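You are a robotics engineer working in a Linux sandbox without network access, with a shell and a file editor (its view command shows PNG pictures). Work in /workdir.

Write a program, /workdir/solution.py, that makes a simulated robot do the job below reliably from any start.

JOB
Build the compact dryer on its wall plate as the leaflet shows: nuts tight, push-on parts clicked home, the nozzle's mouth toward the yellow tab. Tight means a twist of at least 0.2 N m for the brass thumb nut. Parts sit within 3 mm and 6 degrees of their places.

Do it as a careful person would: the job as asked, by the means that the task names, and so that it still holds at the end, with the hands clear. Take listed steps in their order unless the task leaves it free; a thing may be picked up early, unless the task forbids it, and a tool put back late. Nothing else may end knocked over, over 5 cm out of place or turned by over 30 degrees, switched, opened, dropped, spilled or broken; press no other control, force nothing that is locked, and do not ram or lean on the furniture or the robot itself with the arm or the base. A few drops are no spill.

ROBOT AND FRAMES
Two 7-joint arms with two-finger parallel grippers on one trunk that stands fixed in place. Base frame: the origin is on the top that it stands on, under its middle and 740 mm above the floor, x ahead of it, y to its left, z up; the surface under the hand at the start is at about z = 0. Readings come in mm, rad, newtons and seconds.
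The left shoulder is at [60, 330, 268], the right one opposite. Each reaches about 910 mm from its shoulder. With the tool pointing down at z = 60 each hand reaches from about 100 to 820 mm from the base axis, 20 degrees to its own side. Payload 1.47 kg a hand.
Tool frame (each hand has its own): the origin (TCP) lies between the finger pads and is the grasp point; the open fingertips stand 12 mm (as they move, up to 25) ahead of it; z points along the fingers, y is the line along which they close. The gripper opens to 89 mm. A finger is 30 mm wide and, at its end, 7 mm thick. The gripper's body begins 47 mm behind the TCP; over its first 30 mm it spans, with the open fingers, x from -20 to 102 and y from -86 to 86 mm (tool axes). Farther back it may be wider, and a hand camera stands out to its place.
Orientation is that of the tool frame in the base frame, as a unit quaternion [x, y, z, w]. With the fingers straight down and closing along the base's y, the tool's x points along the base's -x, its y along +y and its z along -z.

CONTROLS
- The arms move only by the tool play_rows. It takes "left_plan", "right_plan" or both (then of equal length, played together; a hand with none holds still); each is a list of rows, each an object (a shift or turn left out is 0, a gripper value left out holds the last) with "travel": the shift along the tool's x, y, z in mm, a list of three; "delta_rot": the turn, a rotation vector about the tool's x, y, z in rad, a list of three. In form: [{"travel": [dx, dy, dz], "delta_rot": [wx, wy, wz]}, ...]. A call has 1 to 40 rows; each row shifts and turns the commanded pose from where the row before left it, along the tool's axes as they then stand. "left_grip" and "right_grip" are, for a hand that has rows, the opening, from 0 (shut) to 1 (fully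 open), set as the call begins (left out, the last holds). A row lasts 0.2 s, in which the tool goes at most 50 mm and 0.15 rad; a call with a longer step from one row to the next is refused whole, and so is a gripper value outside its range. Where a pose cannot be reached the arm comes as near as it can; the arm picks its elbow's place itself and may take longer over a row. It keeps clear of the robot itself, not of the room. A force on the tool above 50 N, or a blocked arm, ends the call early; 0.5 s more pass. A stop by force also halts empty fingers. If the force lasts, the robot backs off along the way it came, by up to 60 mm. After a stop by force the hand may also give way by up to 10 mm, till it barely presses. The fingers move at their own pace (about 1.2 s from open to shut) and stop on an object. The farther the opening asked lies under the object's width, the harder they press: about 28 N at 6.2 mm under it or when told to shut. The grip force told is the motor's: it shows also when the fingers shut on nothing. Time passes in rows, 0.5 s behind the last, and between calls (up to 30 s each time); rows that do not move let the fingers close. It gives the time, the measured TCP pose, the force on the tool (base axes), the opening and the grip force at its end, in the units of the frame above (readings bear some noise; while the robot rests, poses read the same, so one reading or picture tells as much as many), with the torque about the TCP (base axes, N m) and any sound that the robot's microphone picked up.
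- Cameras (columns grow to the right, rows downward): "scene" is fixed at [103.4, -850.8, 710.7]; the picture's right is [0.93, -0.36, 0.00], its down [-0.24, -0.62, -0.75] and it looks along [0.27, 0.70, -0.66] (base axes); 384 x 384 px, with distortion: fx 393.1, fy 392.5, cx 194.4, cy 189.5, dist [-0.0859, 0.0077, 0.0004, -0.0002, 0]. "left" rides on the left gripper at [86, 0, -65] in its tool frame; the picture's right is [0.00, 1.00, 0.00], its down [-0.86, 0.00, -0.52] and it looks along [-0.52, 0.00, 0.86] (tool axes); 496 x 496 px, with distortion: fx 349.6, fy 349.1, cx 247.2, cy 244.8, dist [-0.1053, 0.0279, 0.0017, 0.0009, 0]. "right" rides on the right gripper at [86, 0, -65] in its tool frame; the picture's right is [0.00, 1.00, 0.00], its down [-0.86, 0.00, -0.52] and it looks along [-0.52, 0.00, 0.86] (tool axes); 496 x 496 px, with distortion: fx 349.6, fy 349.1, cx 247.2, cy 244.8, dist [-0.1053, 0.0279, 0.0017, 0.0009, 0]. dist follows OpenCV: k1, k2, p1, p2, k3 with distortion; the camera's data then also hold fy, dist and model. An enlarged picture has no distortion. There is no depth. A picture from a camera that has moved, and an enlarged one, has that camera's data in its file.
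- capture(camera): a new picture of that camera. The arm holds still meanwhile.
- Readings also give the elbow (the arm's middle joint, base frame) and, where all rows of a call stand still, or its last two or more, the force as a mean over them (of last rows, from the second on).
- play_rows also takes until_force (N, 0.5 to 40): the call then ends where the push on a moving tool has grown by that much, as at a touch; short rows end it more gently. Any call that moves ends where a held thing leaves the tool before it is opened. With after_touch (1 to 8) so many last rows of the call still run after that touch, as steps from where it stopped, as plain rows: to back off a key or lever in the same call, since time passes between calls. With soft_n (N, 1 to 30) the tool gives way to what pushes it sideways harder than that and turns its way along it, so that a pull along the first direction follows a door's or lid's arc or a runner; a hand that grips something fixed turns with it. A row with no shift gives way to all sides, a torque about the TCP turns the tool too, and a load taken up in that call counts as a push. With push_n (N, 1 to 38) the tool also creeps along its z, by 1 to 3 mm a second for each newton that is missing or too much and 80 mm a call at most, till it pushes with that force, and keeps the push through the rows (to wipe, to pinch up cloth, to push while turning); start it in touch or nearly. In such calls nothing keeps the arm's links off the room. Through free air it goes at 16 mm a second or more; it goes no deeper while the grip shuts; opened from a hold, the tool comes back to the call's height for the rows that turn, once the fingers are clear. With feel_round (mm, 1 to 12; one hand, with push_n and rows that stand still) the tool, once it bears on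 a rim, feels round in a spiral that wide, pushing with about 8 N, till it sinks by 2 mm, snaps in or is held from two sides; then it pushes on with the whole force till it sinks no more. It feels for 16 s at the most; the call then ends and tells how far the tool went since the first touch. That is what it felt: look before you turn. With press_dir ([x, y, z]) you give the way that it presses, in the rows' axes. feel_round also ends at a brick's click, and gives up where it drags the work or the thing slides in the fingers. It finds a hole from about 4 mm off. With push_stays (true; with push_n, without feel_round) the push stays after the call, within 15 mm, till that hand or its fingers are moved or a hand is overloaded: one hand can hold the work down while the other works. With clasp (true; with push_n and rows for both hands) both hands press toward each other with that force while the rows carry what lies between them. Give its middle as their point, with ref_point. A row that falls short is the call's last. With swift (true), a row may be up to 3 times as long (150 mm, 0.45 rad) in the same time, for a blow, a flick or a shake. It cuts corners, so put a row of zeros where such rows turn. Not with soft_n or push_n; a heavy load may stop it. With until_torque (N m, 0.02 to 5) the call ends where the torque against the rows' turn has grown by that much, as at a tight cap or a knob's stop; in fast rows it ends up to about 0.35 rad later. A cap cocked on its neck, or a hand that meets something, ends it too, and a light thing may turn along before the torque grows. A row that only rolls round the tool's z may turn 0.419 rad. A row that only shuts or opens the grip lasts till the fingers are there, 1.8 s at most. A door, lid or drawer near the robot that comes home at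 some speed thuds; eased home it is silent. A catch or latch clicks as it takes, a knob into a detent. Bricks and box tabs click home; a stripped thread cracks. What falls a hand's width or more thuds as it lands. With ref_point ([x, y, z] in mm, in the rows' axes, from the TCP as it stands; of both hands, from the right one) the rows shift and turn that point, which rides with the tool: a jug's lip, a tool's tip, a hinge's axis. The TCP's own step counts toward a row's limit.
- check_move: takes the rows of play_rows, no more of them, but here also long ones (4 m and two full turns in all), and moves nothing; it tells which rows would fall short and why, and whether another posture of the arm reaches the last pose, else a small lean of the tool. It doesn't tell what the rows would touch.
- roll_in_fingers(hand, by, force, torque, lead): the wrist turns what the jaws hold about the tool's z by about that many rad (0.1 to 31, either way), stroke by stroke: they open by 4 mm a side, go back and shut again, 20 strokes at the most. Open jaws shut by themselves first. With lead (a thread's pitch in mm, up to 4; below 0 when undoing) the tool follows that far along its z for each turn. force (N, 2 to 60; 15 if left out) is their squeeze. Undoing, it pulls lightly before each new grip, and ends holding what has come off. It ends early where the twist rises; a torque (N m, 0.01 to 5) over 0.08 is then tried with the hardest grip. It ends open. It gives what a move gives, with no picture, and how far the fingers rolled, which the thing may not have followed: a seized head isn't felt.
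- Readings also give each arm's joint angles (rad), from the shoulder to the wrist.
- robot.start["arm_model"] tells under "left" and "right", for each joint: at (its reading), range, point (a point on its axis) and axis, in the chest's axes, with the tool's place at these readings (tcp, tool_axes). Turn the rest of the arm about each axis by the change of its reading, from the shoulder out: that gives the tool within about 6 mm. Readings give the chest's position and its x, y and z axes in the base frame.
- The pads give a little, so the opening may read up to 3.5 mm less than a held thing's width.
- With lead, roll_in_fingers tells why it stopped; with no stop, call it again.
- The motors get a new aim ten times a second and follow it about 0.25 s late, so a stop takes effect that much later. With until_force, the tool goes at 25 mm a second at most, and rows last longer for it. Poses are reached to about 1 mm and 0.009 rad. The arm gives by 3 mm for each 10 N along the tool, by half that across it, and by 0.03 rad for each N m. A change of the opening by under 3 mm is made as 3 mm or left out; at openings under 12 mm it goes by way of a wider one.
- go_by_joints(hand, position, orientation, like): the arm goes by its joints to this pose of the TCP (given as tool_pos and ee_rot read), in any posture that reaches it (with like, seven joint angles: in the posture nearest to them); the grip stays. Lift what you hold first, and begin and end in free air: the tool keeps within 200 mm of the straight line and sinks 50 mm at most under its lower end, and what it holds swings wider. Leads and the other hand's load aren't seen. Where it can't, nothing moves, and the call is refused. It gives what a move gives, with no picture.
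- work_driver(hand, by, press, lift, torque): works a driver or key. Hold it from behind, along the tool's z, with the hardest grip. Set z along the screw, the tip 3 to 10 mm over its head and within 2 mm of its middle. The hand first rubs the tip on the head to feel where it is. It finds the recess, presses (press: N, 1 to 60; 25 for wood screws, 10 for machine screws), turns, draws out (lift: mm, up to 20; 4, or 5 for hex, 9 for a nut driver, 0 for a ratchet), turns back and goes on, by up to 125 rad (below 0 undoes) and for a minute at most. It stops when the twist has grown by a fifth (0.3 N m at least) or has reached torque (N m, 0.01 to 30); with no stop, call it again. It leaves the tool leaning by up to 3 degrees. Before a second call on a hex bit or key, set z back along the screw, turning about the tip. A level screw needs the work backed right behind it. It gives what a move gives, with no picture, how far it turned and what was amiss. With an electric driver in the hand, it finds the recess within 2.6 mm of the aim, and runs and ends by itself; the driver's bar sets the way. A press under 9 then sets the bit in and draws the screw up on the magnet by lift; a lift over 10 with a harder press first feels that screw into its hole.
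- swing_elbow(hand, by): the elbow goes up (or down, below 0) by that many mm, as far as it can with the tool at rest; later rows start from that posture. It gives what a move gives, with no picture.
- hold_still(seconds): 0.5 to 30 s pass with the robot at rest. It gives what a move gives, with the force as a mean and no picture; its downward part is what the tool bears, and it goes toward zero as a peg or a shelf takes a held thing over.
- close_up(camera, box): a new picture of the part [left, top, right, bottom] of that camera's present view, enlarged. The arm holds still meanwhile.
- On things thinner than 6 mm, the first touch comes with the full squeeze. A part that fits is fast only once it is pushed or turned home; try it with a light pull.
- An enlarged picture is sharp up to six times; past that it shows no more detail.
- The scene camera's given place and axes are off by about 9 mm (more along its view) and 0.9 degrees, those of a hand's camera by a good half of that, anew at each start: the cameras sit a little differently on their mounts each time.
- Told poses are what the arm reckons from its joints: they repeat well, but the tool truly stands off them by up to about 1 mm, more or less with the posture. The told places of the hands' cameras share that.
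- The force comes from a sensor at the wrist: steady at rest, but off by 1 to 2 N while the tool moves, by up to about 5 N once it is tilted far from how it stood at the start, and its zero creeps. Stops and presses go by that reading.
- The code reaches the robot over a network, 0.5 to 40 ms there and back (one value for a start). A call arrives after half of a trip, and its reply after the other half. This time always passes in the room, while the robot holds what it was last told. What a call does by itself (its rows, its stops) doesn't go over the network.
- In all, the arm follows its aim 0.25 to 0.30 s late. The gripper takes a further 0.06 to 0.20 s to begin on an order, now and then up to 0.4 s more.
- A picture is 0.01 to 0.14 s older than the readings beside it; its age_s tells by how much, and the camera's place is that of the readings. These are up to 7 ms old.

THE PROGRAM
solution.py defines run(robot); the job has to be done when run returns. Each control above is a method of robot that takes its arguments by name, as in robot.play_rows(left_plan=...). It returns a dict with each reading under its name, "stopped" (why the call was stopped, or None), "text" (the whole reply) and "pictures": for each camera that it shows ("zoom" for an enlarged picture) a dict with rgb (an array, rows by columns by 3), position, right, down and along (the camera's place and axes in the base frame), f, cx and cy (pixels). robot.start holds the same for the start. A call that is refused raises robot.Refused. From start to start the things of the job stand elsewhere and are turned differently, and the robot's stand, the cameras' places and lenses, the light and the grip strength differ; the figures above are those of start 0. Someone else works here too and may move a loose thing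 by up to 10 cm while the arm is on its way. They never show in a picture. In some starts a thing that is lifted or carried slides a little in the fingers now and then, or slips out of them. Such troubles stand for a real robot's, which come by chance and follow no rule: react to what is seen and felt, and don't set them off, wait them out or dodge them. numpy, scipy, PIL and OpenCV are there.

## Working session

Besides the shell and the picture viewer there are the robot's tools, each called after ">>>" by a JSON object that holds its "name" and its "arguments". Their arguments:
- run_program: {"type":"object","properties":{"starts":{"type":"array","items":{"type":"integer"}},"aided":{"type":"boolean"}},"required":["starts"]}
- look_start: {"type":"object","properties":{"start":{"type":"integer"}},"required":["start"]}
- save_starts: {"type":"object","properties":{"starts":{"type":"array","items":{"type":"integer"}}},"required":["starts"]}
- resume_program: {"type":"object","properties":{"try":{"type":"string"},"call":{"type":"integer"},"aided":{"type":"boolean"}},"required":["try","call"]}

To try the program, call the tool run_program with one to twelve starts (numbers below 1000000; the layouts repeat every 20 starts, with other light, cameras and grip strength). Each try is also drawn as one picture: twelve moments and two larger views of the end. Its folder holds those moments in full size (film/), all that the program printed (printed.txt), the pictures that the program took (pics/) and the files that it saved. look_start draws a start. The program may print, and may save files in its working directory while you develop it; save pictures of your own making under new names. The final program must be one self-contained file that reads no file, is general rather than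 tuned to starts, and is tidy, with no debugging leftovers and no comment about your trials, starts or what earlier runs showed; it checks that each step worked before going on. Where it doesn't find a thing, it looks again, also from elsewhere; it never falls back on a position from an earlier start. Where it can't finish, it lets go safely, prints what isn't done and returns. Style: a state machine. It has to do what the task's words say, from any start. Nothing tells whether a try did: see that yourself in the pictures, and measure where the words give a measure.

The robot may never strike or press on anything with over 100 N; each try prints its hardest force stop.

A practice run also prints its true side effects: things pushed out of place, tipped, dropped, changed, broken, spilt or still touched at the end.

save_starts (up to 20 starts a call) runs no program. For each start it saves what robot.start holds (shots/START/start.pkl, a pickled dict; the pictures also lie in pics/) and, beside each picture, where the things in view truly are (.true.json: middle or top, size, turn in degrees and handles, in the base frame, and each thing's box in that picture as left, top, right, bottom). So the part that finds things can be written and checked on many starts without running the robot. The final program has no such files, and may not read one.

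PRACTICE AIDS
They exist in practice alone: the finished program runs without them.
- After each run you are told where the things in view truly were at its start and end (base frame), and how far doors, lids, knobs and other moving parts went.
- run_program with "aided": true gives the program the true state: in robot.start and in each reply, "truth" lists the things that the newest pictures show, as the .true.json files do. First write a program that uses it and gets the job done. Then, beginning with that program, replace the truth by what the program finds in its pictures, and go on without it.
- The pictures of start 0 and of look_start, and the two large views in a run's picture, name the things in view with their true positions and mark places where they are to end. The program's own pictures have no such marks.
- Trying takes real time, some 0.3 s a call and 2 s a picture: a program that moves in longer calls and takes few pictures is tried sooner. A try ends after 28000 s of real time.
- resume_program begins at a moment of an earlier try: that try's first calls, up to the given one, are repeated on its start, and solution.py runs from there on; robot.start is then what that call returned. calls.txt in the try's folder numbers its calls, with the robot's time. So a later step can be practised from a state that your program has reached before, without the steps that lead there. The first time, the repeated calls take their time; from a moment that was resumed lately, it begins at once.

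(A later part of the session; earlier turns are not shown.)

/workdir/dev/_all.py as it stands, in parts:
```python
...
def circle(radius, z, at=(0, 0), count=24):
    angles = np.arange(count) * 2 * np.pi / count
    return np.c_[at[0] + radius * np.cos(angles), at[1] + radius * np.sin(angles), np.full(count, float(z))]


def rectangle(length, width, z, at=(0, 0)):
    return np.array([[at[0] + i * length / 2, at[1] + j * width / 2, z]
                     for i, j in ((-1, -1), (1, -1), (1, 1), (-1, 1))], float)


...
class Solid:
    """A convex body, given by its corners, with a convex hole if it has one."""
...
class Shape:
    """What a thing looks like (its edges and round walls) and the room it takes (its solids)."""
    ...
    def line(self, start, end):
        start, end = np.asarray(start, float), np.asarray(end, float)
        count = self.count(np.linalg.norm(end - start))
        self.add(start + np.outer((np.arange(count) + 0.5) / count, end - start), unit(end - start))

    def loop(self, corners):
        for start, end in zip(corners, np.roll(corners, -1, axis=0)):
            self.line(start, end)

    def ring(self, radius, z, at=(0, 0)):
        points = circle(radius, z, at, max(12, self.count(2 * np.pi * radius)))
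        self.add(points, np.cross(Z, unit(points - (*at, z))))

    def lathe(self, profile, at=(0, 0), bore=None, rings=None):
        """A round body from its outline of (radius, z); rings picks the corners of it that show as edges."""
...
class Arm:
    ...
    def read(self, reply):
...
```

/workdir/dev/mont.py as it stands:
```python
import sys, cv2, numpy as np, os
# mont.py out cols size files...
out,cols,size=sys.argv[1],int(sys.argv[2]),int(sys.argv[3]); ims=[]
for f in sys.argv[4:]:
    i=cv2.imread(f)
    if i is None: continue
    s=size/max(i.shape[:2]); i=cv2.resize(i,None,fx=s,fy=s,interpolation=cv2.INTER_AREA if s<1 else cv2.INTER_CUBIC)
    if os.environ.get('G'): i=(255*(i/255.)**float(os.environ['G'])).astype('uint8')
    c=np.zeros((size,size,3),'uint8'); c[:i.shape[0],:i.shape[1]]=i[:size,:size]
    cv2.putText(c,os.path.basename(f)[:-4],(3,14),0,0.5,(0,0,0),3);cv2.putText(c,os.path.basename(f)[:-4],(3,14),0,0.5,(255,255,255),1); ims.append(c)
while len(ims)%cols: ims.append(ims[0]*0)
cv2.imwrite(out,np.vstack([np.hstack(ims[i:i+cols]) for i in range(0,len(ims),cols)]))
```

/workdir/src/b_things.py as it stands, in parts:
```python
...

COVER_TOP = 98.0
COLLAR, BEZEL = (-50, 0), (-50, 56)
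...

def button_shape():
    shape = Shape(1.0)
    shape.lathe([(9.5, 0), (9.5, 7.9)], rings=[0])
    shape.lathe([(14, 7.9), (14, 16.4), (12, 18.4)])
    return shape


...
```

View /workdir/pics/a.png

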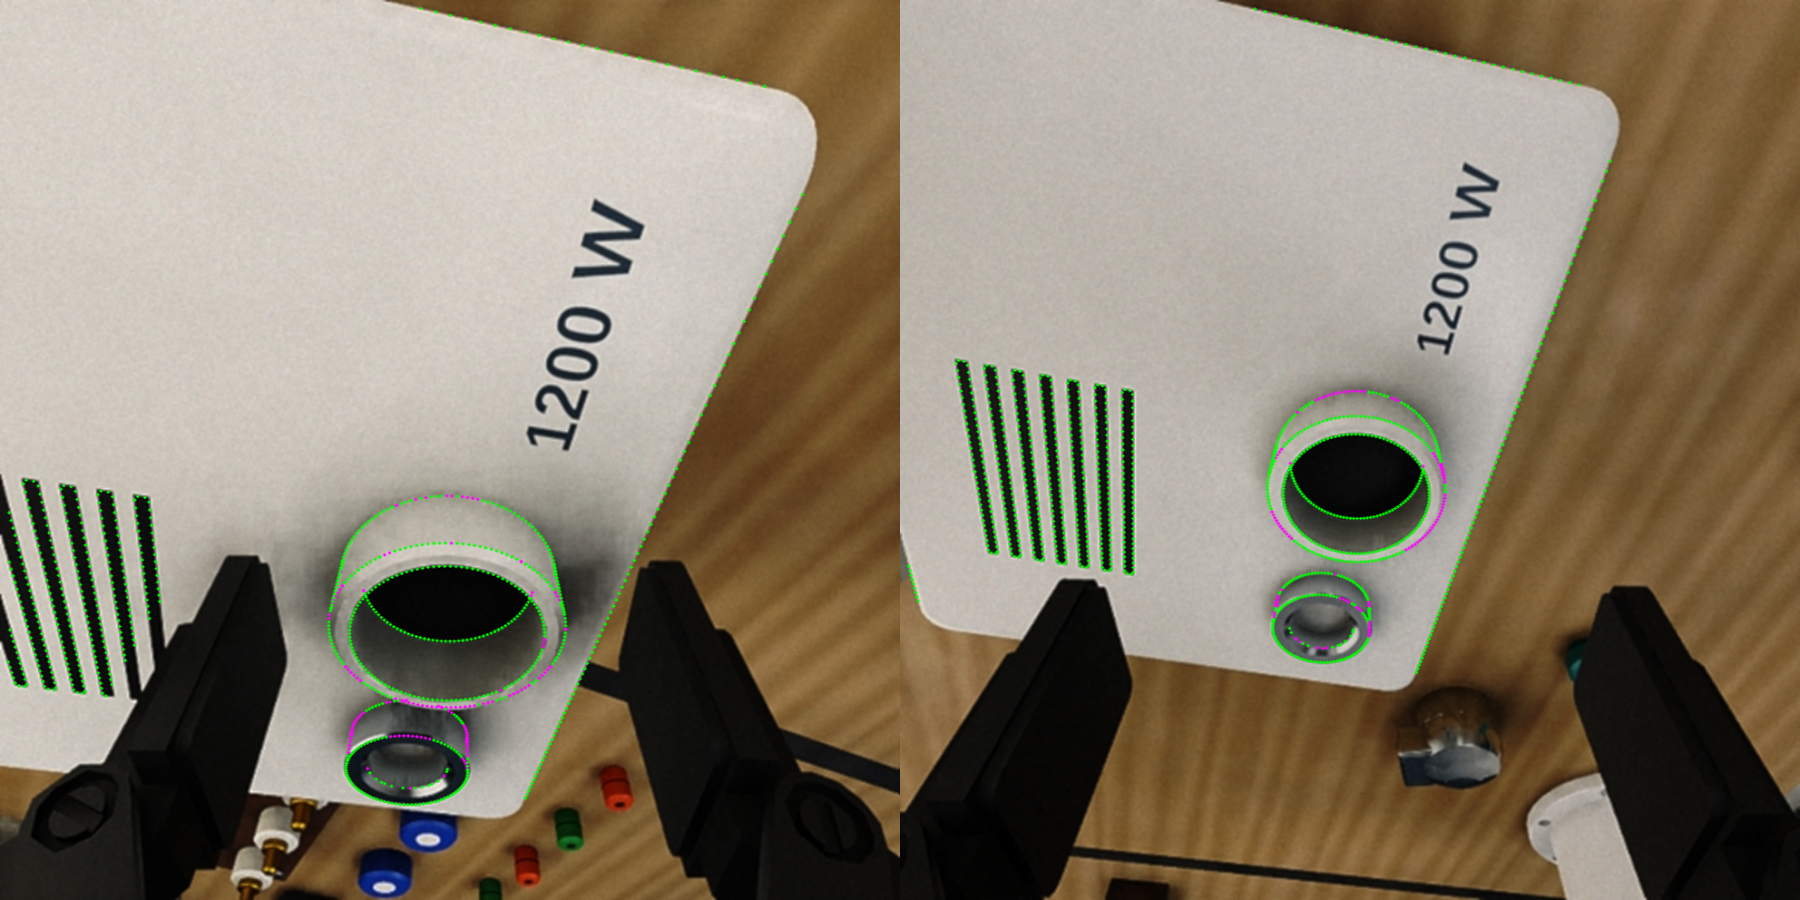

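```bash
cd /workdir; python3 - <<'E'
p='src/b_things.py'; s=open(p).read()
a=s.index("COVER_TOP = 98.0"); b=s.index("def button_shape")
s=s[:a]+'''COVER_TOP = 96.3
COLLAR, BEZEL = (-48, 0), (-48, 56.4)


def cover_shape():
    shape = Shape(3.0)
    corners = [np.vstack([circle(radius, z, corner[:2], 12) for corner in rectangle(159, 179, 0)])
               for radius, z in ((8, 0), (8, COVER_TOP - 4), (5.5, COVER_TOP - 0.5))]
    shape.solids.append(Solid(np.vstack(corners)))
    for z, inset in ((0, 0), (COVER_TOP - 2.4, 0.65)):
        for side in (-1, 1):
            shape.line((side * (87.5 - inset), -86, z), (side * (87.5 - inset), 86, z))
            shape.line((-76, side * (97.5 - inset), z), (76, side * (97.5 - inset), z))
    for slot in range(7):
        shape.loop(rectangle(2.75, 65.8, COVER_TOP - 0.2, (15.2 + 7 * slot, 22.1)))
    shape.spacing = 1.5
    shape.lathe([(23, COVER_TOP), (23, 110.5), (21.8, 111.9)], COLLAR, bore=18.7, rings=[0, 1])
    shape.ring(18.7, 111.9, COLLAR)
    shape.ring(18.6, COVER_TOP + 0.2, COLLAR)
    shape.lathe([(15.2, COVER_TOP), (15.2, 106)], BEZEL, bore=10.2)
    return shape


'''+s[b:]
open(p,'w').write(s)
E
grep -A1 "^shows fan housing\|^hold loose" runs/017_start0/log.txt | grep -A1 "housing" | grep ov | tr '\n' ' '; grep -A1 "^verify 0.69" runs/017_start0/log.txt; cat dev/m_id.py | head -30; ls runs/005_start0 runs/006_start0 | tr '\n' ' '
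```

```text
  ov015   ov016 verify 0.69 [3.03 0.96 1.47] [-0.04 -3.87  1.06]
  ov022
exec(open('/workdir/dev/data.py').read())
import time
def resting(shape,tilt):
    c=place(tilt,shape.corners()); m=(c.min(0)+c.max(0))/2
    return shift(-m[0],-m[1],-c[:,2].min())@tilt
I=np.eye(4)
BLOCK=[(I,180),(turn(X,180),180),(turn(X,90),360),(turn(Y,90),360)]; ROUND=[(I,5),(turn(X,180),5),(turn(X,90),360)]
K={'fuse':(fuse_shape(),BLOCK,['red']),'terminal':(terminal_shape(),BLOCK,['green']),'timer':(timer_shape(),BLOCK,['blue']),'motor':(motor_shape(),ROUND,['pale','dark','brown']),
'capacitor':(capacitor_shape(),ROUND,['pale','dark']),'fan':(fan_shape(),ROUND,['orange','red','brown']),'housing':(housing_shape(),[(I,360),(turn(X,180),360)],['dark']),'nut':(nut_shape(),ROUND,['yellow']),
'heater':(heater_shape(),ROUND,['brown']),'filter':(filter_shape(),ROUND,['yellow']),'nozzle':(nozzle_shape(),[(I,360)],['pale']),'button':(button_shape(),ROUND,['teal']),'cover':(cover_shape(),[(I,360)],['pale'])}
K={k:(s,[(resting(s,t),p) for t,p in r],c) for k,(s,r,c) in K.items()}
cal=ld('dev/cal.pkl')
def sided(run):
    side=None
    for v in views_of(run):
        if v.kind!='zoom': side=v.kind; wide=v
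        v.side=side; v.wide=wide
        if (run,side) in cal:
            M,z,_=cal[run,side]; v.pose=v.told@M; v.focal*=z; yield v
if __name__=='__main__' and len(sys.argv)>1:
  out=[]; ims={}
  for run in RUNS[1:]:
    T=truth(startof(run))
    for v in sided(run):
        if v.kind!='zoom' or v.eye[2]<480: continue
        t=min([t for t in T if t['kind'] in K],key=lambda t:np.linalg.norm(v.project(np.array(t['centre']))-248))
        if np.linalg.norm(v.project(np.array(t['centre']))-248)>150: continue
        sh,rests,col=K[t['kind']]; t0=time.time(); mid=np.array([*t['centre'][:2],0])+(4,-3,0)
        P,a=locate(sh,[v],rests,mid); dt=time.time()-t0
        c=place(P,sh.corners()); 
runs/005_start0: calls.txt cap0.pkl cap0.png cap1.pkl cap1.png cap2.pkl cap2.png cap3.pkl cap3.png cover0.pkl cover0.png cover1.pkl cover1.png cover2.pkl cover2.png cover3.pkl cover3.png fan1.pkl fan1.png fan2.pkl fan2.png fan3.pkl fan3.png film film.png filter0.pkl filter0.png filter1.pkl filter1.png filter2.pkl filter2.png filter3.pkl filter3.png filter4.pkl filter4.png fuse0.pkl fuse0.png fuse1.pkl fuse1.png fuse2.pkl fuse2.png fuse3.pkl fuse3.png fuse4.pkl fuse4.png heater0.pkl heater0.png heater1.pkl heater1.png heater2.pkl heater2.png heater3.pkl heater3.png housing0.pkl housing0.png housing1.pkl housing1.png housing2.pkl housing2.png motor0.pkl motor0.png motor1.pkl motor1.png motor2.pkl motor2.png motor3.pkl motor3.png nozzle1.pkl nozzle1.png nozzle2.pkl nozzle2.png nozzle3.pkl nozzle3.png nut1.pkl nut1.png nut2.pkl nut2.png nut3.pkl nut3.png pics printed.txt solution.py term1.pkl term1.png term2.pkl term2.png term3.pkl term3.png timer0.pkl timer0.png timer1.pkl timer1.png timer2.pkl timer2.png timer3.pkl timer3.png  runs/006_start0: button0.pkl button0.png button1.pkl button1.png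 button2.pkl button2.png calls.txt film film.png fing0.pkl fing0.png fing10.pkl fing10.png fing100.pkl fing100.png fing25.pkl fing25.png fing50.pkl fing50.png fing75.pkl fing75.png gfront0.pkl gfront0.png gfront100.pkl gfront100.png gfront45.pkl gfront45.png gside45.pkl gside45.png log.txt pics printed.txt rplate0.pkl rplate0.png rplate1.pkl rplate1.png rplate2.pkl rplate2.png rplate3.pkl rplate3.png rplate4.pkl rplate4.png solution.py trunk0.pkl trunk0.png trunk1.pkl trunk1.png 
```

```bash
cd /workdir; python3 dev/mont.py pics/a.png 4 450 runs/017_start0/ov/01[5-7]*.jpg runs/017_start0/ov/022*.jpg runs/005_start0/housing[0-2].png runs/015_start0/ov/01[5-6]_ver.jpg runs/005_start0/nozzle[1-3].png runs/017_start0/ov/087*.jpg
```

```text
[ WARN:0@0.048] global loadsave.cpp:275 findDecoder imread_('runs/015_start0/ov/01[5-6]_ver.jpg'): can't open/read file: check file path/integrity
```

View /workdir/pics/a.png

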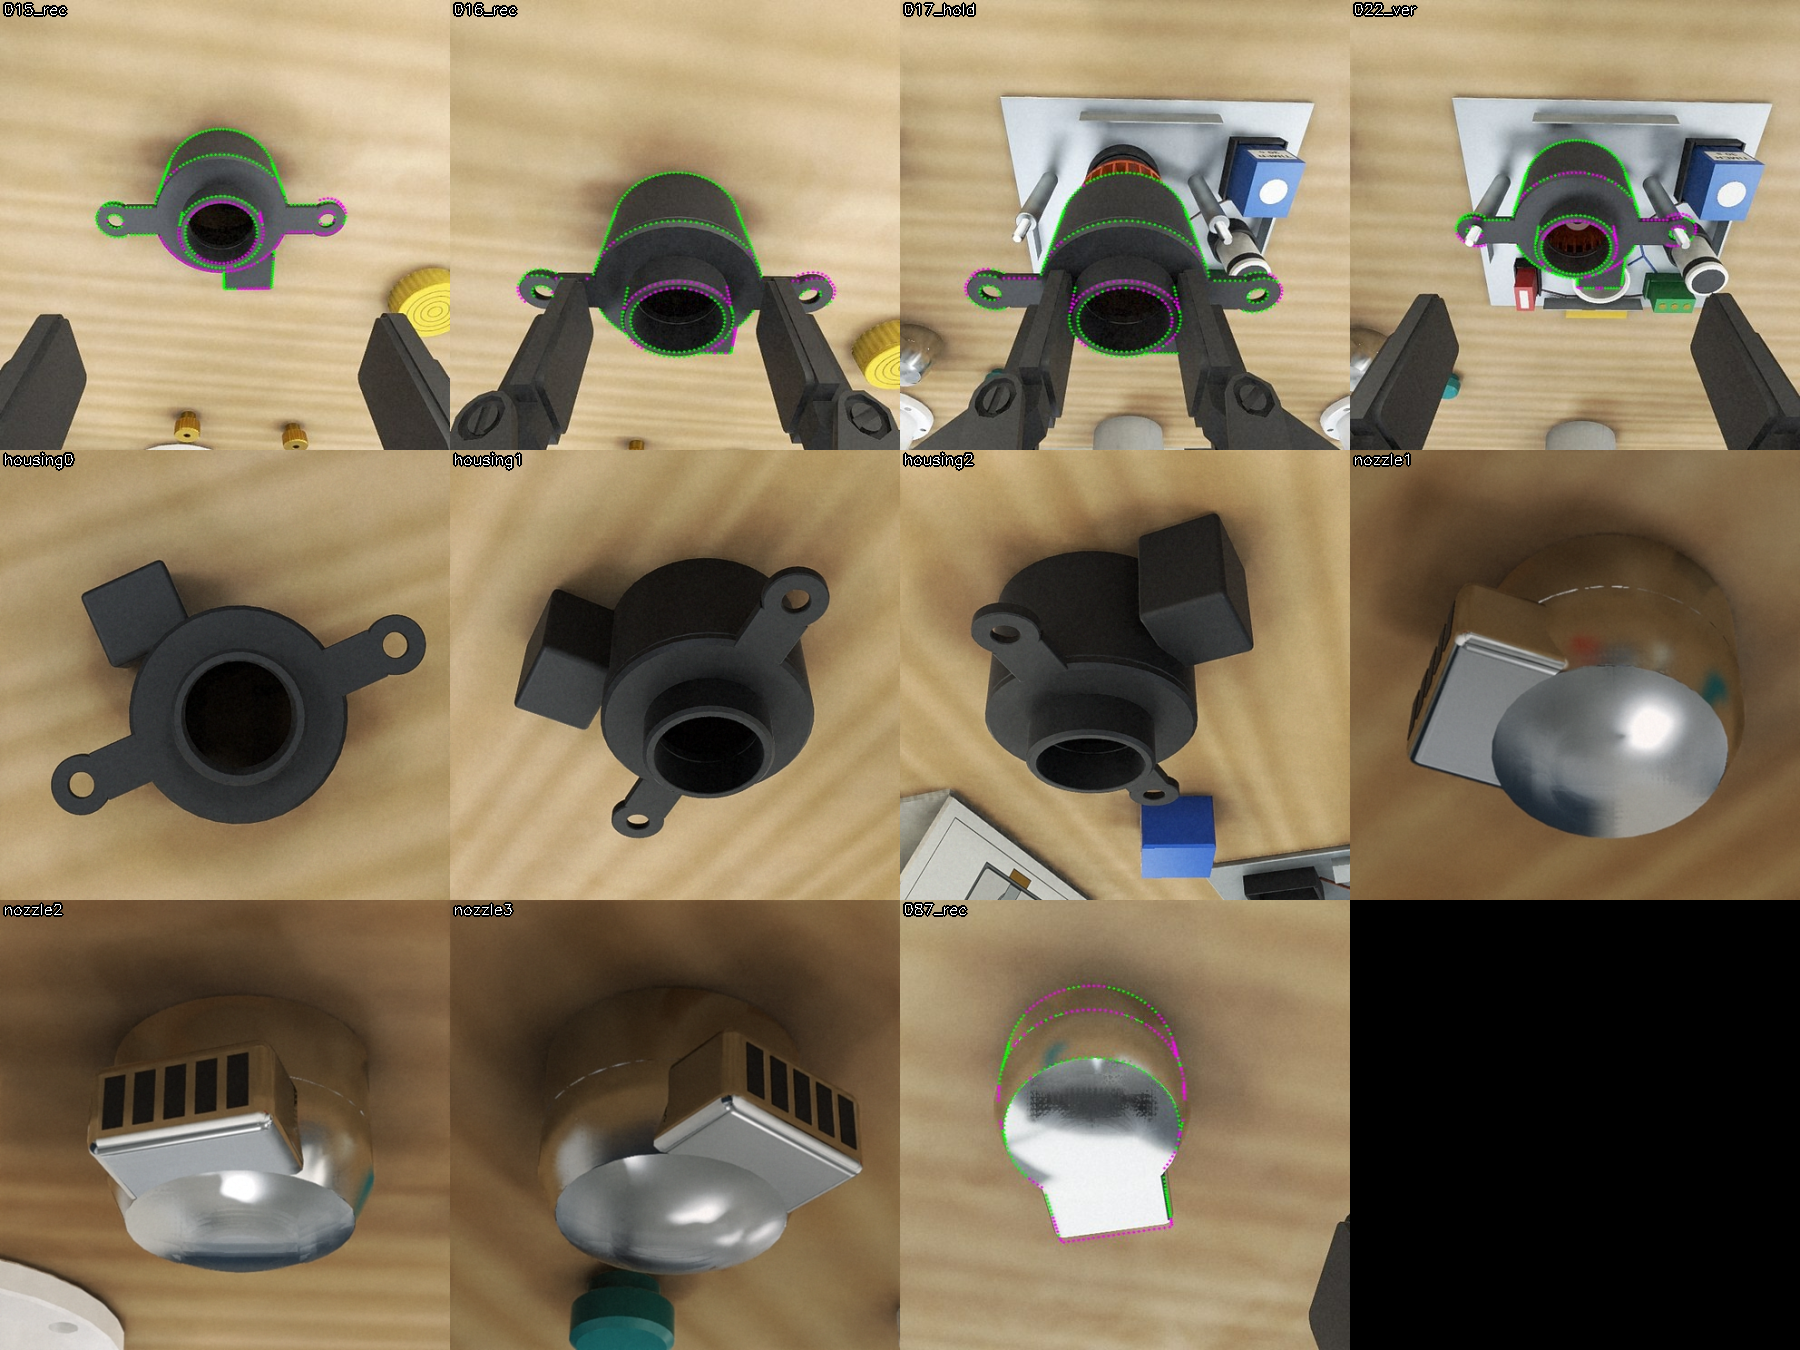

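```bash
cd /workdir; wc -l src/*.py; ls dev runs; cat dev/mk.sh
```

```text
  207 src/a_geometry.py
  225 src/b_things.py
  147 src/c_vision.py
  184 src/d_search.py
  307 src/e_arm.py
  108 src/f_parts.py
  119 src/g_plan.py
  414 src/h_job.py
 1711 total
dev:
_all.py
base0.py
cal.pkl
cal0.pkl
calviews.pkl
data.py
dbg.py
id.pkl
lg.sh
m_cal.py
m_cal2.py
m_cal3.py
m_col.py
m_cover.py
m_f.py
m_fan.py
m_id.py
m_lab.py
m_parts.py
m_plate.py
m_plate2.py
m_plate3.py
mk.sh
mont.py
mountL0.pkl
t_survey.py
tools.py
x.py

runs:
002_start1
003_start0
004_start0
005_start0
006_start0
007_start0
008_start0
008_start1
009_start0
010_start20
010_start21
010_start22
010_start23
010_start24
010_start25
010_start26
010_start27
010_start28
010_start29
011_start0
012_start0
013_start0
014_start0
015_start0
016_start0
017_start0
#!/bin/bash
# mk.sh [checkpoint.pkl] [extra.py]: development build -> solution.py
cd /workdir; { cat src/[a-y]*.py dev/dbg.py; echo "RESUME = '/workdir/$1'"; [ -n "$2" ] && cat $2; } > solution.py; python3 -m py_compile solution.py
```

```bash
cd /workdir; cat src/a_geometry.py src/b_things.py
```

```text
import functools
import itertools

import cv2
import numpy as np
from scipy import ndimage
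from scipy.spatial import ConvexHull
from scipy.spatial.transform import Rotation

# ---------------------------------------------------------------------------
# Poses: 4 x 4 matrices, lengths in mm, angles in degrees unless named rad
# ---------------------------------------------------------------------------

X, Y, Z = np.eye(3)


def frame(position=(0, 0, 0), axes=None):
    pose = np.eye(4)
    pose[:3, 3] = position
    if axes is not None:
        pose[:3, :3] = axes
    return pose


def shift(x=0.0, y=0.0, z=0.0):
    return frame((x, y, z))


def spin(rotvec):
    return cv2.Rodrigues(np.asarray(rotvec, float))[0]


def turn(axis, degrees):
    return frame(axes=spin(np.asarray(axis) * np.radians(degrees)))


def rotvec_of(axes):
    return Rotation.from_matrix(axes[:3, :3]).as_rotvec()


def invert(pose):
    return frame(-pose[:3, :3].T @ pose[:3, 3], pose[:3, :3].T)


def place(pose, points):
    return np.asarray(points, float) @ pose[:3, :3].T + pose[:3, 3]


def nudge(pose, step):
    """The pose shifted by step[:3] and turned about its own origin by step[3:] (rad), in the outer axes."""
    return frame(pose[:3, 3] + step[:3], spin(step[3:]) @ pose[:3, :3])


def between(start, end, share):
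    return nudge(start, share * np.r_[end[:3, 3] - start[:3, 3], rotvec_of(end @ invert(start))])


def gap(a, b):
    """Distance (mm) and angle (degrees) between two poses."""
    return np.linalg.norm(a[:3, 3] - b[:3, 3]), np.degrees(np.linalg.norm(rotvec_of(a @ invert(b))))


def heading(vector):
    return np.degrees(np.arctan2(vector[1], vector[0]))


def wrap(degrees):
    return (degrees + 180) % 360 - 180


def unit(vectors):
    return vectors / np.maximum(np.linalg.norm(vectors, axis=-1, keepdims=True), 1e-9)


def circle(radius, z, at=(0, 0), count=24):
    angles = np.arange(count) * 2 * np.pi / count
    return np.c_[at[0] + radius * np.cos(angles), at[1] + radius * np.sin(angles), np.full(count, float(z))]


def rectangle(length, width, z, at=(0, 0)):
    return np.array([[at[0] + i * length / 2, at[1] + j * width / 2, z]
                     for i, j in ((-1, -1), (1, -1), (1, 1), (-1, 1))], float)


def brick(xs, ys, zs):
    return np.array(list(itertools.product(xs, ys, zs)), float)


class Solid:
    """A convex body, given by its corners, with a convex hole if it has one."""

    SKIN = 0.2

    def __init__(self, corners, hole=None):
        self.corners, self.hole_corners = np.asarray(corners, float), hole
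        self.planes = self.planes_of(self.corners)
        self.hole = None if hole is None else self.planes_of(hole)

    def moved(self, pose):
        return Solid(place(pose, self.corners), None if self.hole is None else place(pose, self.hole_corners))

    @staticmethod
    def planes_of(corners):
        return np.unique(ConvexHull(corners).equations.round(5), axis=0)

    @staticmethod
    def passage(planes, points, rays, skin):
        """Where each ray enters and leaves the body, as shares of its length."""
        height = points @ planes[:, :3].T + planes[:, 3] + skin
        slope = rays @ planes[:, :3].T
        slope[np.abs(slope) < 1e-9] = 1e-9
        crossing = -height / slope
        return np.where(slope < 0, crossing, 0).max(1).clip(0), np.where(slope > 0, crossing, 1).min(1)

    def hides(self, points, eye):
        enter, leave = self.passage(self.planes, points, eye - points, self.SKIN)
        hidden = enter < leave
        if self.hole is not None:
            hole_enter, hole_leave = self.passage(self.hole, points, eye - points, -self.SKIN)
            hidden &= (hole_enter > enter) | (hole_leave < leave)
        return hidden


class Shape:
    """What a thing looks like (its edges and round walls) and the room it takes (its solids)."""

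    def __init__(self, spacing=2.0):
        self.spacing = spacing
        self.points = np.zeros((0, 3))
        self.tangents = np.zeros((0, 3))
        self.walls = np.zeros((0, 5))
        self.solids = []

    def count(self, length):
        return max(2, int(round(length / self.spacing)))

    def add(self, points, tangents):
        self.points = np.vstack([self.points, points])
        self.tangents = np.vstack([self.tangents, np.broadcast_to(tangents, points.shape)])

    def line(self, start, end):
        start, end = np.asarray(start, float), np.asarray(end, float)
        count = self.count(np.linalg.norm(end - start))
        self.add(start + np.outer((np.arange(count) + 0.5) / count, end - start), unit(end - start))

    def loop(self, corners):
        for start, end in zip(corners, np.roll(corners, -1, axis=0)):
            self.line(start, end)

    def ring(self, radius, z, at=(0, 0)):
        points = circle(radius, z, at, max(12, self.count(2 * np.pi * radius)))
        self.add(points, np.cross(Z, unit(points - (*at, z))))

    def lathe(self, profile, at=(0, 0), bore=None, rings=None):
        """A round body from its outline of (radius, z); rings picks the corners of it that show as edges."""
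        for index in range(len(profile)) if rings is None else rings:
            self.ring(*profile[index], at)
        for (r0, z0), (r1, z1) in zip(profile, profile[1:]):
            if z1 - z0 > 3.5:
                count = self.count(z1 - z0)
                share = (np.arange(count) + 0.5) / count
                self.walls = np.vstack([self.walls, np.c_[np.tile(at, (count, 1)), r0 + (r1 - r0) * share,
                                                          z0 + (z1 - z0) * share,
                                                          np.full(count, (r1 - r0) / (z1 - z0))]])
        hole = bore and np.vstack([circle(bore * 1.01, z, at) for z in (profile[0][1] - 1, profile[-1][1] + 1)])
        self.solids.append(Solid(np.vstack([circle(r, z, at) for r, z in profile]), hole))

    def prism(self, layers, hole=None):
        """A body with flat faces from its horizontal sections, lowest first."""
        for layer in layers:
            self.loop(layer)
        for lower, upper in zip(layers, layers[1:]):
            if upper[0, 2] - lower[0, 2] > 5:
                for start, end in zip(lower, upper):
                    self.line(start, end)
        self.solids.append(Solid(np.vstack(layers), hole))

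    def include(self, other, pose):
        """Take in another shape that stands upright at this pose."""
        self.add(place(pose, other.points), other.tangents @ pose[:3, :3].T)
        centres = place(pose, other.walls[:, [0, 1, 3]])
        self.walls = np.vstack([self.walls, np.c_[centres[:, :2], other.walls[:, 2], centres[:, 2], other.walls[:, 4]]])
        self.solids += [solid.moved(pose) for solid in other.solids]

    def corners(self):
        return np.vstack([solid.corners for solid in self.solids])

    def edges(self, eye):
        """Edge points and their directions for an eye at this place: sharp edges and the outlines of walls."""
        points, tangents = [self.points], [self.tangents]
        centre, (radius, z, slope) = self.walls[:, :2], self.walls[:, 2:].T
        toward = eye[:2] - centre
        cosine = (radius + slope * (eye[2] - z)) / np.maximum(np.linalg.norm(toward, axis=1), 1e-6)
        shows = np.abs(cosine) < 0.95
        for side in (-1, 1):
            angle = np.arctan2(toward[:, 1], toward[:, 0]) + side * np.arccos(cosine.clip(-1, 1))
            out = np.c_[np.cos(angle), np.sin(angle)]
            points.append(np.c_[centre + radius[:, None] * out, z][shows])
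            tangents.append(unit(np.c_[slope[:, None] * out, np.ones(len(z))])[shows])
        return np.vstack(points), np.vstack(tangents)

    def hides(self, points, eye):
        hidden = np.zeros(len(points), bool)
        for solid in self.solids:
            hidden[~hidden] = solid.hides(points[~hidden], eye)
        return hidden


# ---------------------------------------------------------------------------
# The things. Each has its origin under its middle, z up, and x away from the yellow tab once it is fitted.
# ---------------------------------------------------------------------------

PLATE_TOP = 4.0
STUDS = ((36, -32), (36, 76))
POST_TOP, STUD_TOP = 66.6, 82.0


def plate_shape():
    shape = Shape(3.0)
    shape.prism([rectangle(184, 204, z) for z in (0, PLATE_TOP)])
    shape.prism([rectangle(16, 60, z, (-100, 0)) for z in (0, PLATE_TOP - 0.4)])
    for at, outer, inner, top in (((-48, 0), 24.5, 21, 18), ((36, 22), 26.9, 24, 19.9), ((-12, -66), 17, 14.2, 21.9)):
        shape.lathe([(outer, PLATE_TOP), (outer, top)], at, bore=inner)
        shape.ring(inner, PLATE_TOP, at)
        shape.ring(inner + 0.6, top - 0.6, at)
    for at, length, width, top in (((48, -68), 43, 35, 16), ((-60, -60), 23, 39, 14), ((-50, 62), 33, 21, 16)):
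        hole = [rectangle(length - 5.8, width - 5.8, z, at) for z in (PLATE_TOP, top + 1)]
        shape.prism([rectangle(length, width, z, at) for z in (PLATE_TOP, top)], np.vstack(hole))
        shape.loop(hole[0])
    for at in STUDS:
        shape.lathe([(6, PLATE_TOP), (6, POST_TOP)], at)
        shape.lathe([(3, POST_TOP), (3, STUD_TOP - 1), (2, STUD_TOP)], at, rings=[2])
    for side in (-1, 1):
        shape.solids.append(Solid(brick((80 * side, 84 * side), (-39, 51), (PLATE_TOP, 18))))
        shape.solids.append(Solid(brick((-29, 15), (90 * side, 94 * side), (PLATE_TOP, 18))))
    return shape


def block_shape(length, width, height):
    shape = Shape(1.5)
    shape.prism([rectangle(length - 2.4, width - 2.4, 0), rectangle(length, width, 2), rectangle(length, width, height)])
    return shape


def panel(x, ys, zs):
    return np.array([[x, ys[i], zs[j]] for i, j in ((0, 0), (1, 0), (1, 1), (0, 1))], float)


def fuse_shape():
    shape = block_shape(26, 14, 32)
    shape.loop(rectangle(18, 6.2, 32.1))
    return shape


def terminal_shape():
    shape = block_shape(16, 32, 28)
    for y in (-10, 0, 10):
        shape.ring(3.1, 28.1, (0, y))
    return shape


def timer_shape():
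    shape = block_shape(36, 28, 42)
    shape.ring(8, 42.1)
    for x in (-18.1, 18.1):
        shape.loop(panel(x, (-12, 12), (20, 36)))
    return shape


def motor_shape():
    shape = Shape(1.5)
    shape.lathe([(21.5, 0), (23, 1.5), (23, 34.4), (21.5, 35.9)], rings=[1, 2, 3])
    shape.lathe([(6, 35.9), (6, 37.2)], rings=[1])
    shape.lathe([(3, 37.2), (3, 52), (2, 53)], rings=[2])
    for radius, z in ((23, 17.5), (23, 29.5), (18.8, 35.9), (11.1, 35.9)):
        shape.ring(radius, z)
    return shape


def capacitor_shape():
    shape = Shape(1.5)
    shape.lathe([(12.4, 0), (13.5, 1.1), (13.5, 50.9), (12.4, 52)], rings=[1, 2])
    for radius, z in ((13.5, 42), (13.5, 47.9), (10.8, 52.1)):
        shape.ring(radius, z)
    return shape


def fan_shape():
    shape = Shape(1.5)
    shape.lathe([(28, 0), (28, 21.6)], bore=22.4)
    shape.lathe([(8, 2), (8, 15.6)], rings=[1])
    shape.lathe([(27.5, 0), (27.5, 2.2)], rings=[])
    for radius, z in ((22.4, 21.6), (28, 2.2), (28, 20.2), (3.35, 15.6)):
        shape.ring(radius, z)
    return shape


def housing_shape():
    shape = Shape(2.0)
    shape.lathe([(34, 0), (34, 45), (33, 46)], rings=[0, 1])
    shape.lathe([(20, 46), (20, 60)], bore=17, rings=[1])
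    shape.ring(17, 60)
    shape.prism([rectangle(28, 30, z, (-44, -16)) for z in (2, 32)])
    for side in (-1, 1):
        shape.lathe([(9.5, 42.5), (9.5, 46)], (0, 54 * side), bore=4)
        shape.ring(4, 46, (0, 54 * side))
        shape.solids.append(Solid(brick((-8, 8), (30 * side, 49 * side), (42.5, 46.5))))
        for x in (-8, 8):
            shape.line((x, 34 * side, 46), (x, 48 * side, 46))
    return shape


def nut_shape():
    shape = Shape(1.0)
    shape.lathe([(7.6, 0), (7.6, 8.9)], rings=[0])
    shape.lathe([(12.4, 8.9), (12.4, 18.8), (11.5, 19.8)], rings=[0, 2])
    shape.ring(3.4, 19.8)
    return shape


def heater_shape():
    shape = Shape(1.5)
    shape.lathe([(18.4, 0), (20, 1.6), (20, 78)], rings=[1, 2])
    shape.ring(20, 16)
    shape.ring(17, 78)
    return shape


def filter_shape():
    shape = Shape(1.5)
    shape.lathe([(26.45, 0), (26.45, 18)])
    for radius in (5, 10, 15, 20):
        shape.ring(radius, 18)
    return shape


COVER_TOP = 96.3
COLLAR, BEZEL = (-48, 0), (-48, 56.4)


def cover_shape():
    shape = Shape(3.0)
    corners = [np.vstack([circle(radius, z, corner[:2], 12) for corner in rectangle(159, 179, 0)])
               for radius, z in ((8, 0), (8, COVER_TOP - 4), (5.5, COVER_TOP - 0.5))]
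    shape.solids.append(Solid(np.vstack(corners)))
    for z, inset in ((0, 0), (COVER_TOP - 2.4, 0.65)):
        for side in (-1, 1):
            shape.line((side * (87.5 - inset), -86, z), (side * (87.5 - inset), 86, z))
            shape.line((-76, side * (97.5 - inset), z), (76, side * (97.5 - inset), z))
    for slot in range(7):
        shape.loop(rectangle(2.75, 65.8, COVER_TOP - 0.2, (15.2 + 7 * slot, 22.1)))
    shape.spacing = 1.5
    shape.lathe([(23, COVER_TOP), (23, 110.5), (21.8, 111.9)], COLLAR, bore=18.7, rings=[0, 1])
    shape.ring(18.7, 111.9, COLLAR)
    shape.ring(18.6, COVER_TOP + 0.2, COLLAR)
    shape.lathe([(15.2, COVER_TOP), (15.2, 106)], BEZEL, bore=10.2)
    return shape


def button_shape():
    shape = Shape(1.0)
    shape.lathe([(9.5, 0), (9.5, 7.9)], rings=[0])
    shape.lathe([(14, 7.9), (14, 16.4), (12, 18.4)])
    return shape


def nozzle_shape():
    shape = Shape(1.5)
    shape.lathe([(27, 0), (27, 17.4), (26, 26), (23, 36.8), (12, 41), (1, 42)], rings=[0, 1, 3])
    shape.solids.append(Solid(brick((-37, -10), (-16.7, 16.7), (20.6, 37.6))))
    shape.loop(panel(-37, (-16.7, 16.7), (20.6, 37.6)))
    for side in (-1, 1):
        shape.line((-36, 16.7 * side, 37.6), (-17, 16.7 * side, 37.6))
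    for y in range(-12, 13, 6):
        shape.loop(panel(-37.2, (y - 2.1, y + 2.1), (21.8, 35)))
    return shape


def leaflet_shape():
    """The leaflet on its stand, with the origin at the middle of its foot."""
    shape = Shape(8.0)
    shape.loop(np.array([[0, -210, 0], [0, 210, 0], [153, 210, 265], [153, -210, 265]], float))
    for x in range(0, 150, 10):
        shape.solids.append(Solid(brick((x + 3, 195), (-210, 210), (0, min(1.73 * (x + 3), 265)))))
    return shape


def robot_shape(bases):
    """The trunk and the feet of the arms, in the base frame."""
    shape = Shape()
    shape.solids += [Solid(np.vstack([circle(54, z) for z in (0, 100)])), Solid(brick((-60, 68), (-48, 48), (100, 140))),
                     Solid(brick((-60, 20), (-25, 25), (140, 300)))]
    for base in bases:
        shape.solids += [Solid(np.vstack([circle(66, z, base) for z in (0, 14)])),
                         Solid(np.vstack([circle(50, z, base) for z in (0, 200)]))]
    return shape


def fingertip(width):
    """How far the fingertips stand ahead of the tool's origin at this opening."""
    return np.interp(width, (0, 22, 44.5, 66.3, 88.7), (24.5, 25.2, 23.4, 19.4, 12.2))


def gripper_shape(width):
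    """The gripper with its camera, in the tool's frame."""
    shape, tip, pad = Shape(), fingertip(width), width / 2
    for side in (-1, 1):
        link = [(pad + 3, tip - 42), (pad + 19, tip - 42), (pad + 49, tip - 66), (pad + 44, tip - 84), (20, -90)]
        shape.solids += [Solid(brick((-15, 15), (side * pad, side * (pad + 7.5)), (tip - 11, tip))),
                         Solid(brick((-15, 15), (side * pad, side * (pad + 15)), (tip - 48, tip - 11))),
                         Solid([(x, side * y, z) for x in (-10, 10) for y, z in link])]
    camera = [(109, -85), (98, -67), (72, -83), (84, -101)]
    shape.solids += [Solid(np.vstack([rectangle(40, 104, -46), rectangle(76, 104, -145)])),
                     Solid(np.vstack([circle(40, z, count=10) for z in (-145, -290)])),
                     Solid(brick((-12, 12), (-57, 57), (-180, -152))),
                     Solid(brick((-60, -30), (-18, 18), (-122, -81))),
                     Solid([(x, y, z) for y in (-16, 16) for x, z in camera]),
                     Solid([(x, y, z) for y in (-6, 6) for x, z in ((80, -88), (80, -102), (35, -112), (35, -130))])]
    return shape


def skin(shape, spacing):
    """Points all over the shape's solids, about that far apart."""
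    points = []
    for solid in shape.solids:
        for a, b, c in solid.corners[ConvexHull(solid.corners).simplices]:
            steps = int(max(np.linalg.norm(a - b), np.linalg.norm(b - c), np.linalg.norm(c - a)) / spacing) + 1
            shares = np.array([(i, j, steps - i - j) for i in range(steps + 1) for j in range(steps + 1 - i)]) / steps
            points.append(shares @ (a, b, c))
    points = np.vstack(points)
    return np.vstack([shape.corners(), points[np.unique((points / spacing).round(), axis=0, return_index=True)[1]]])
```

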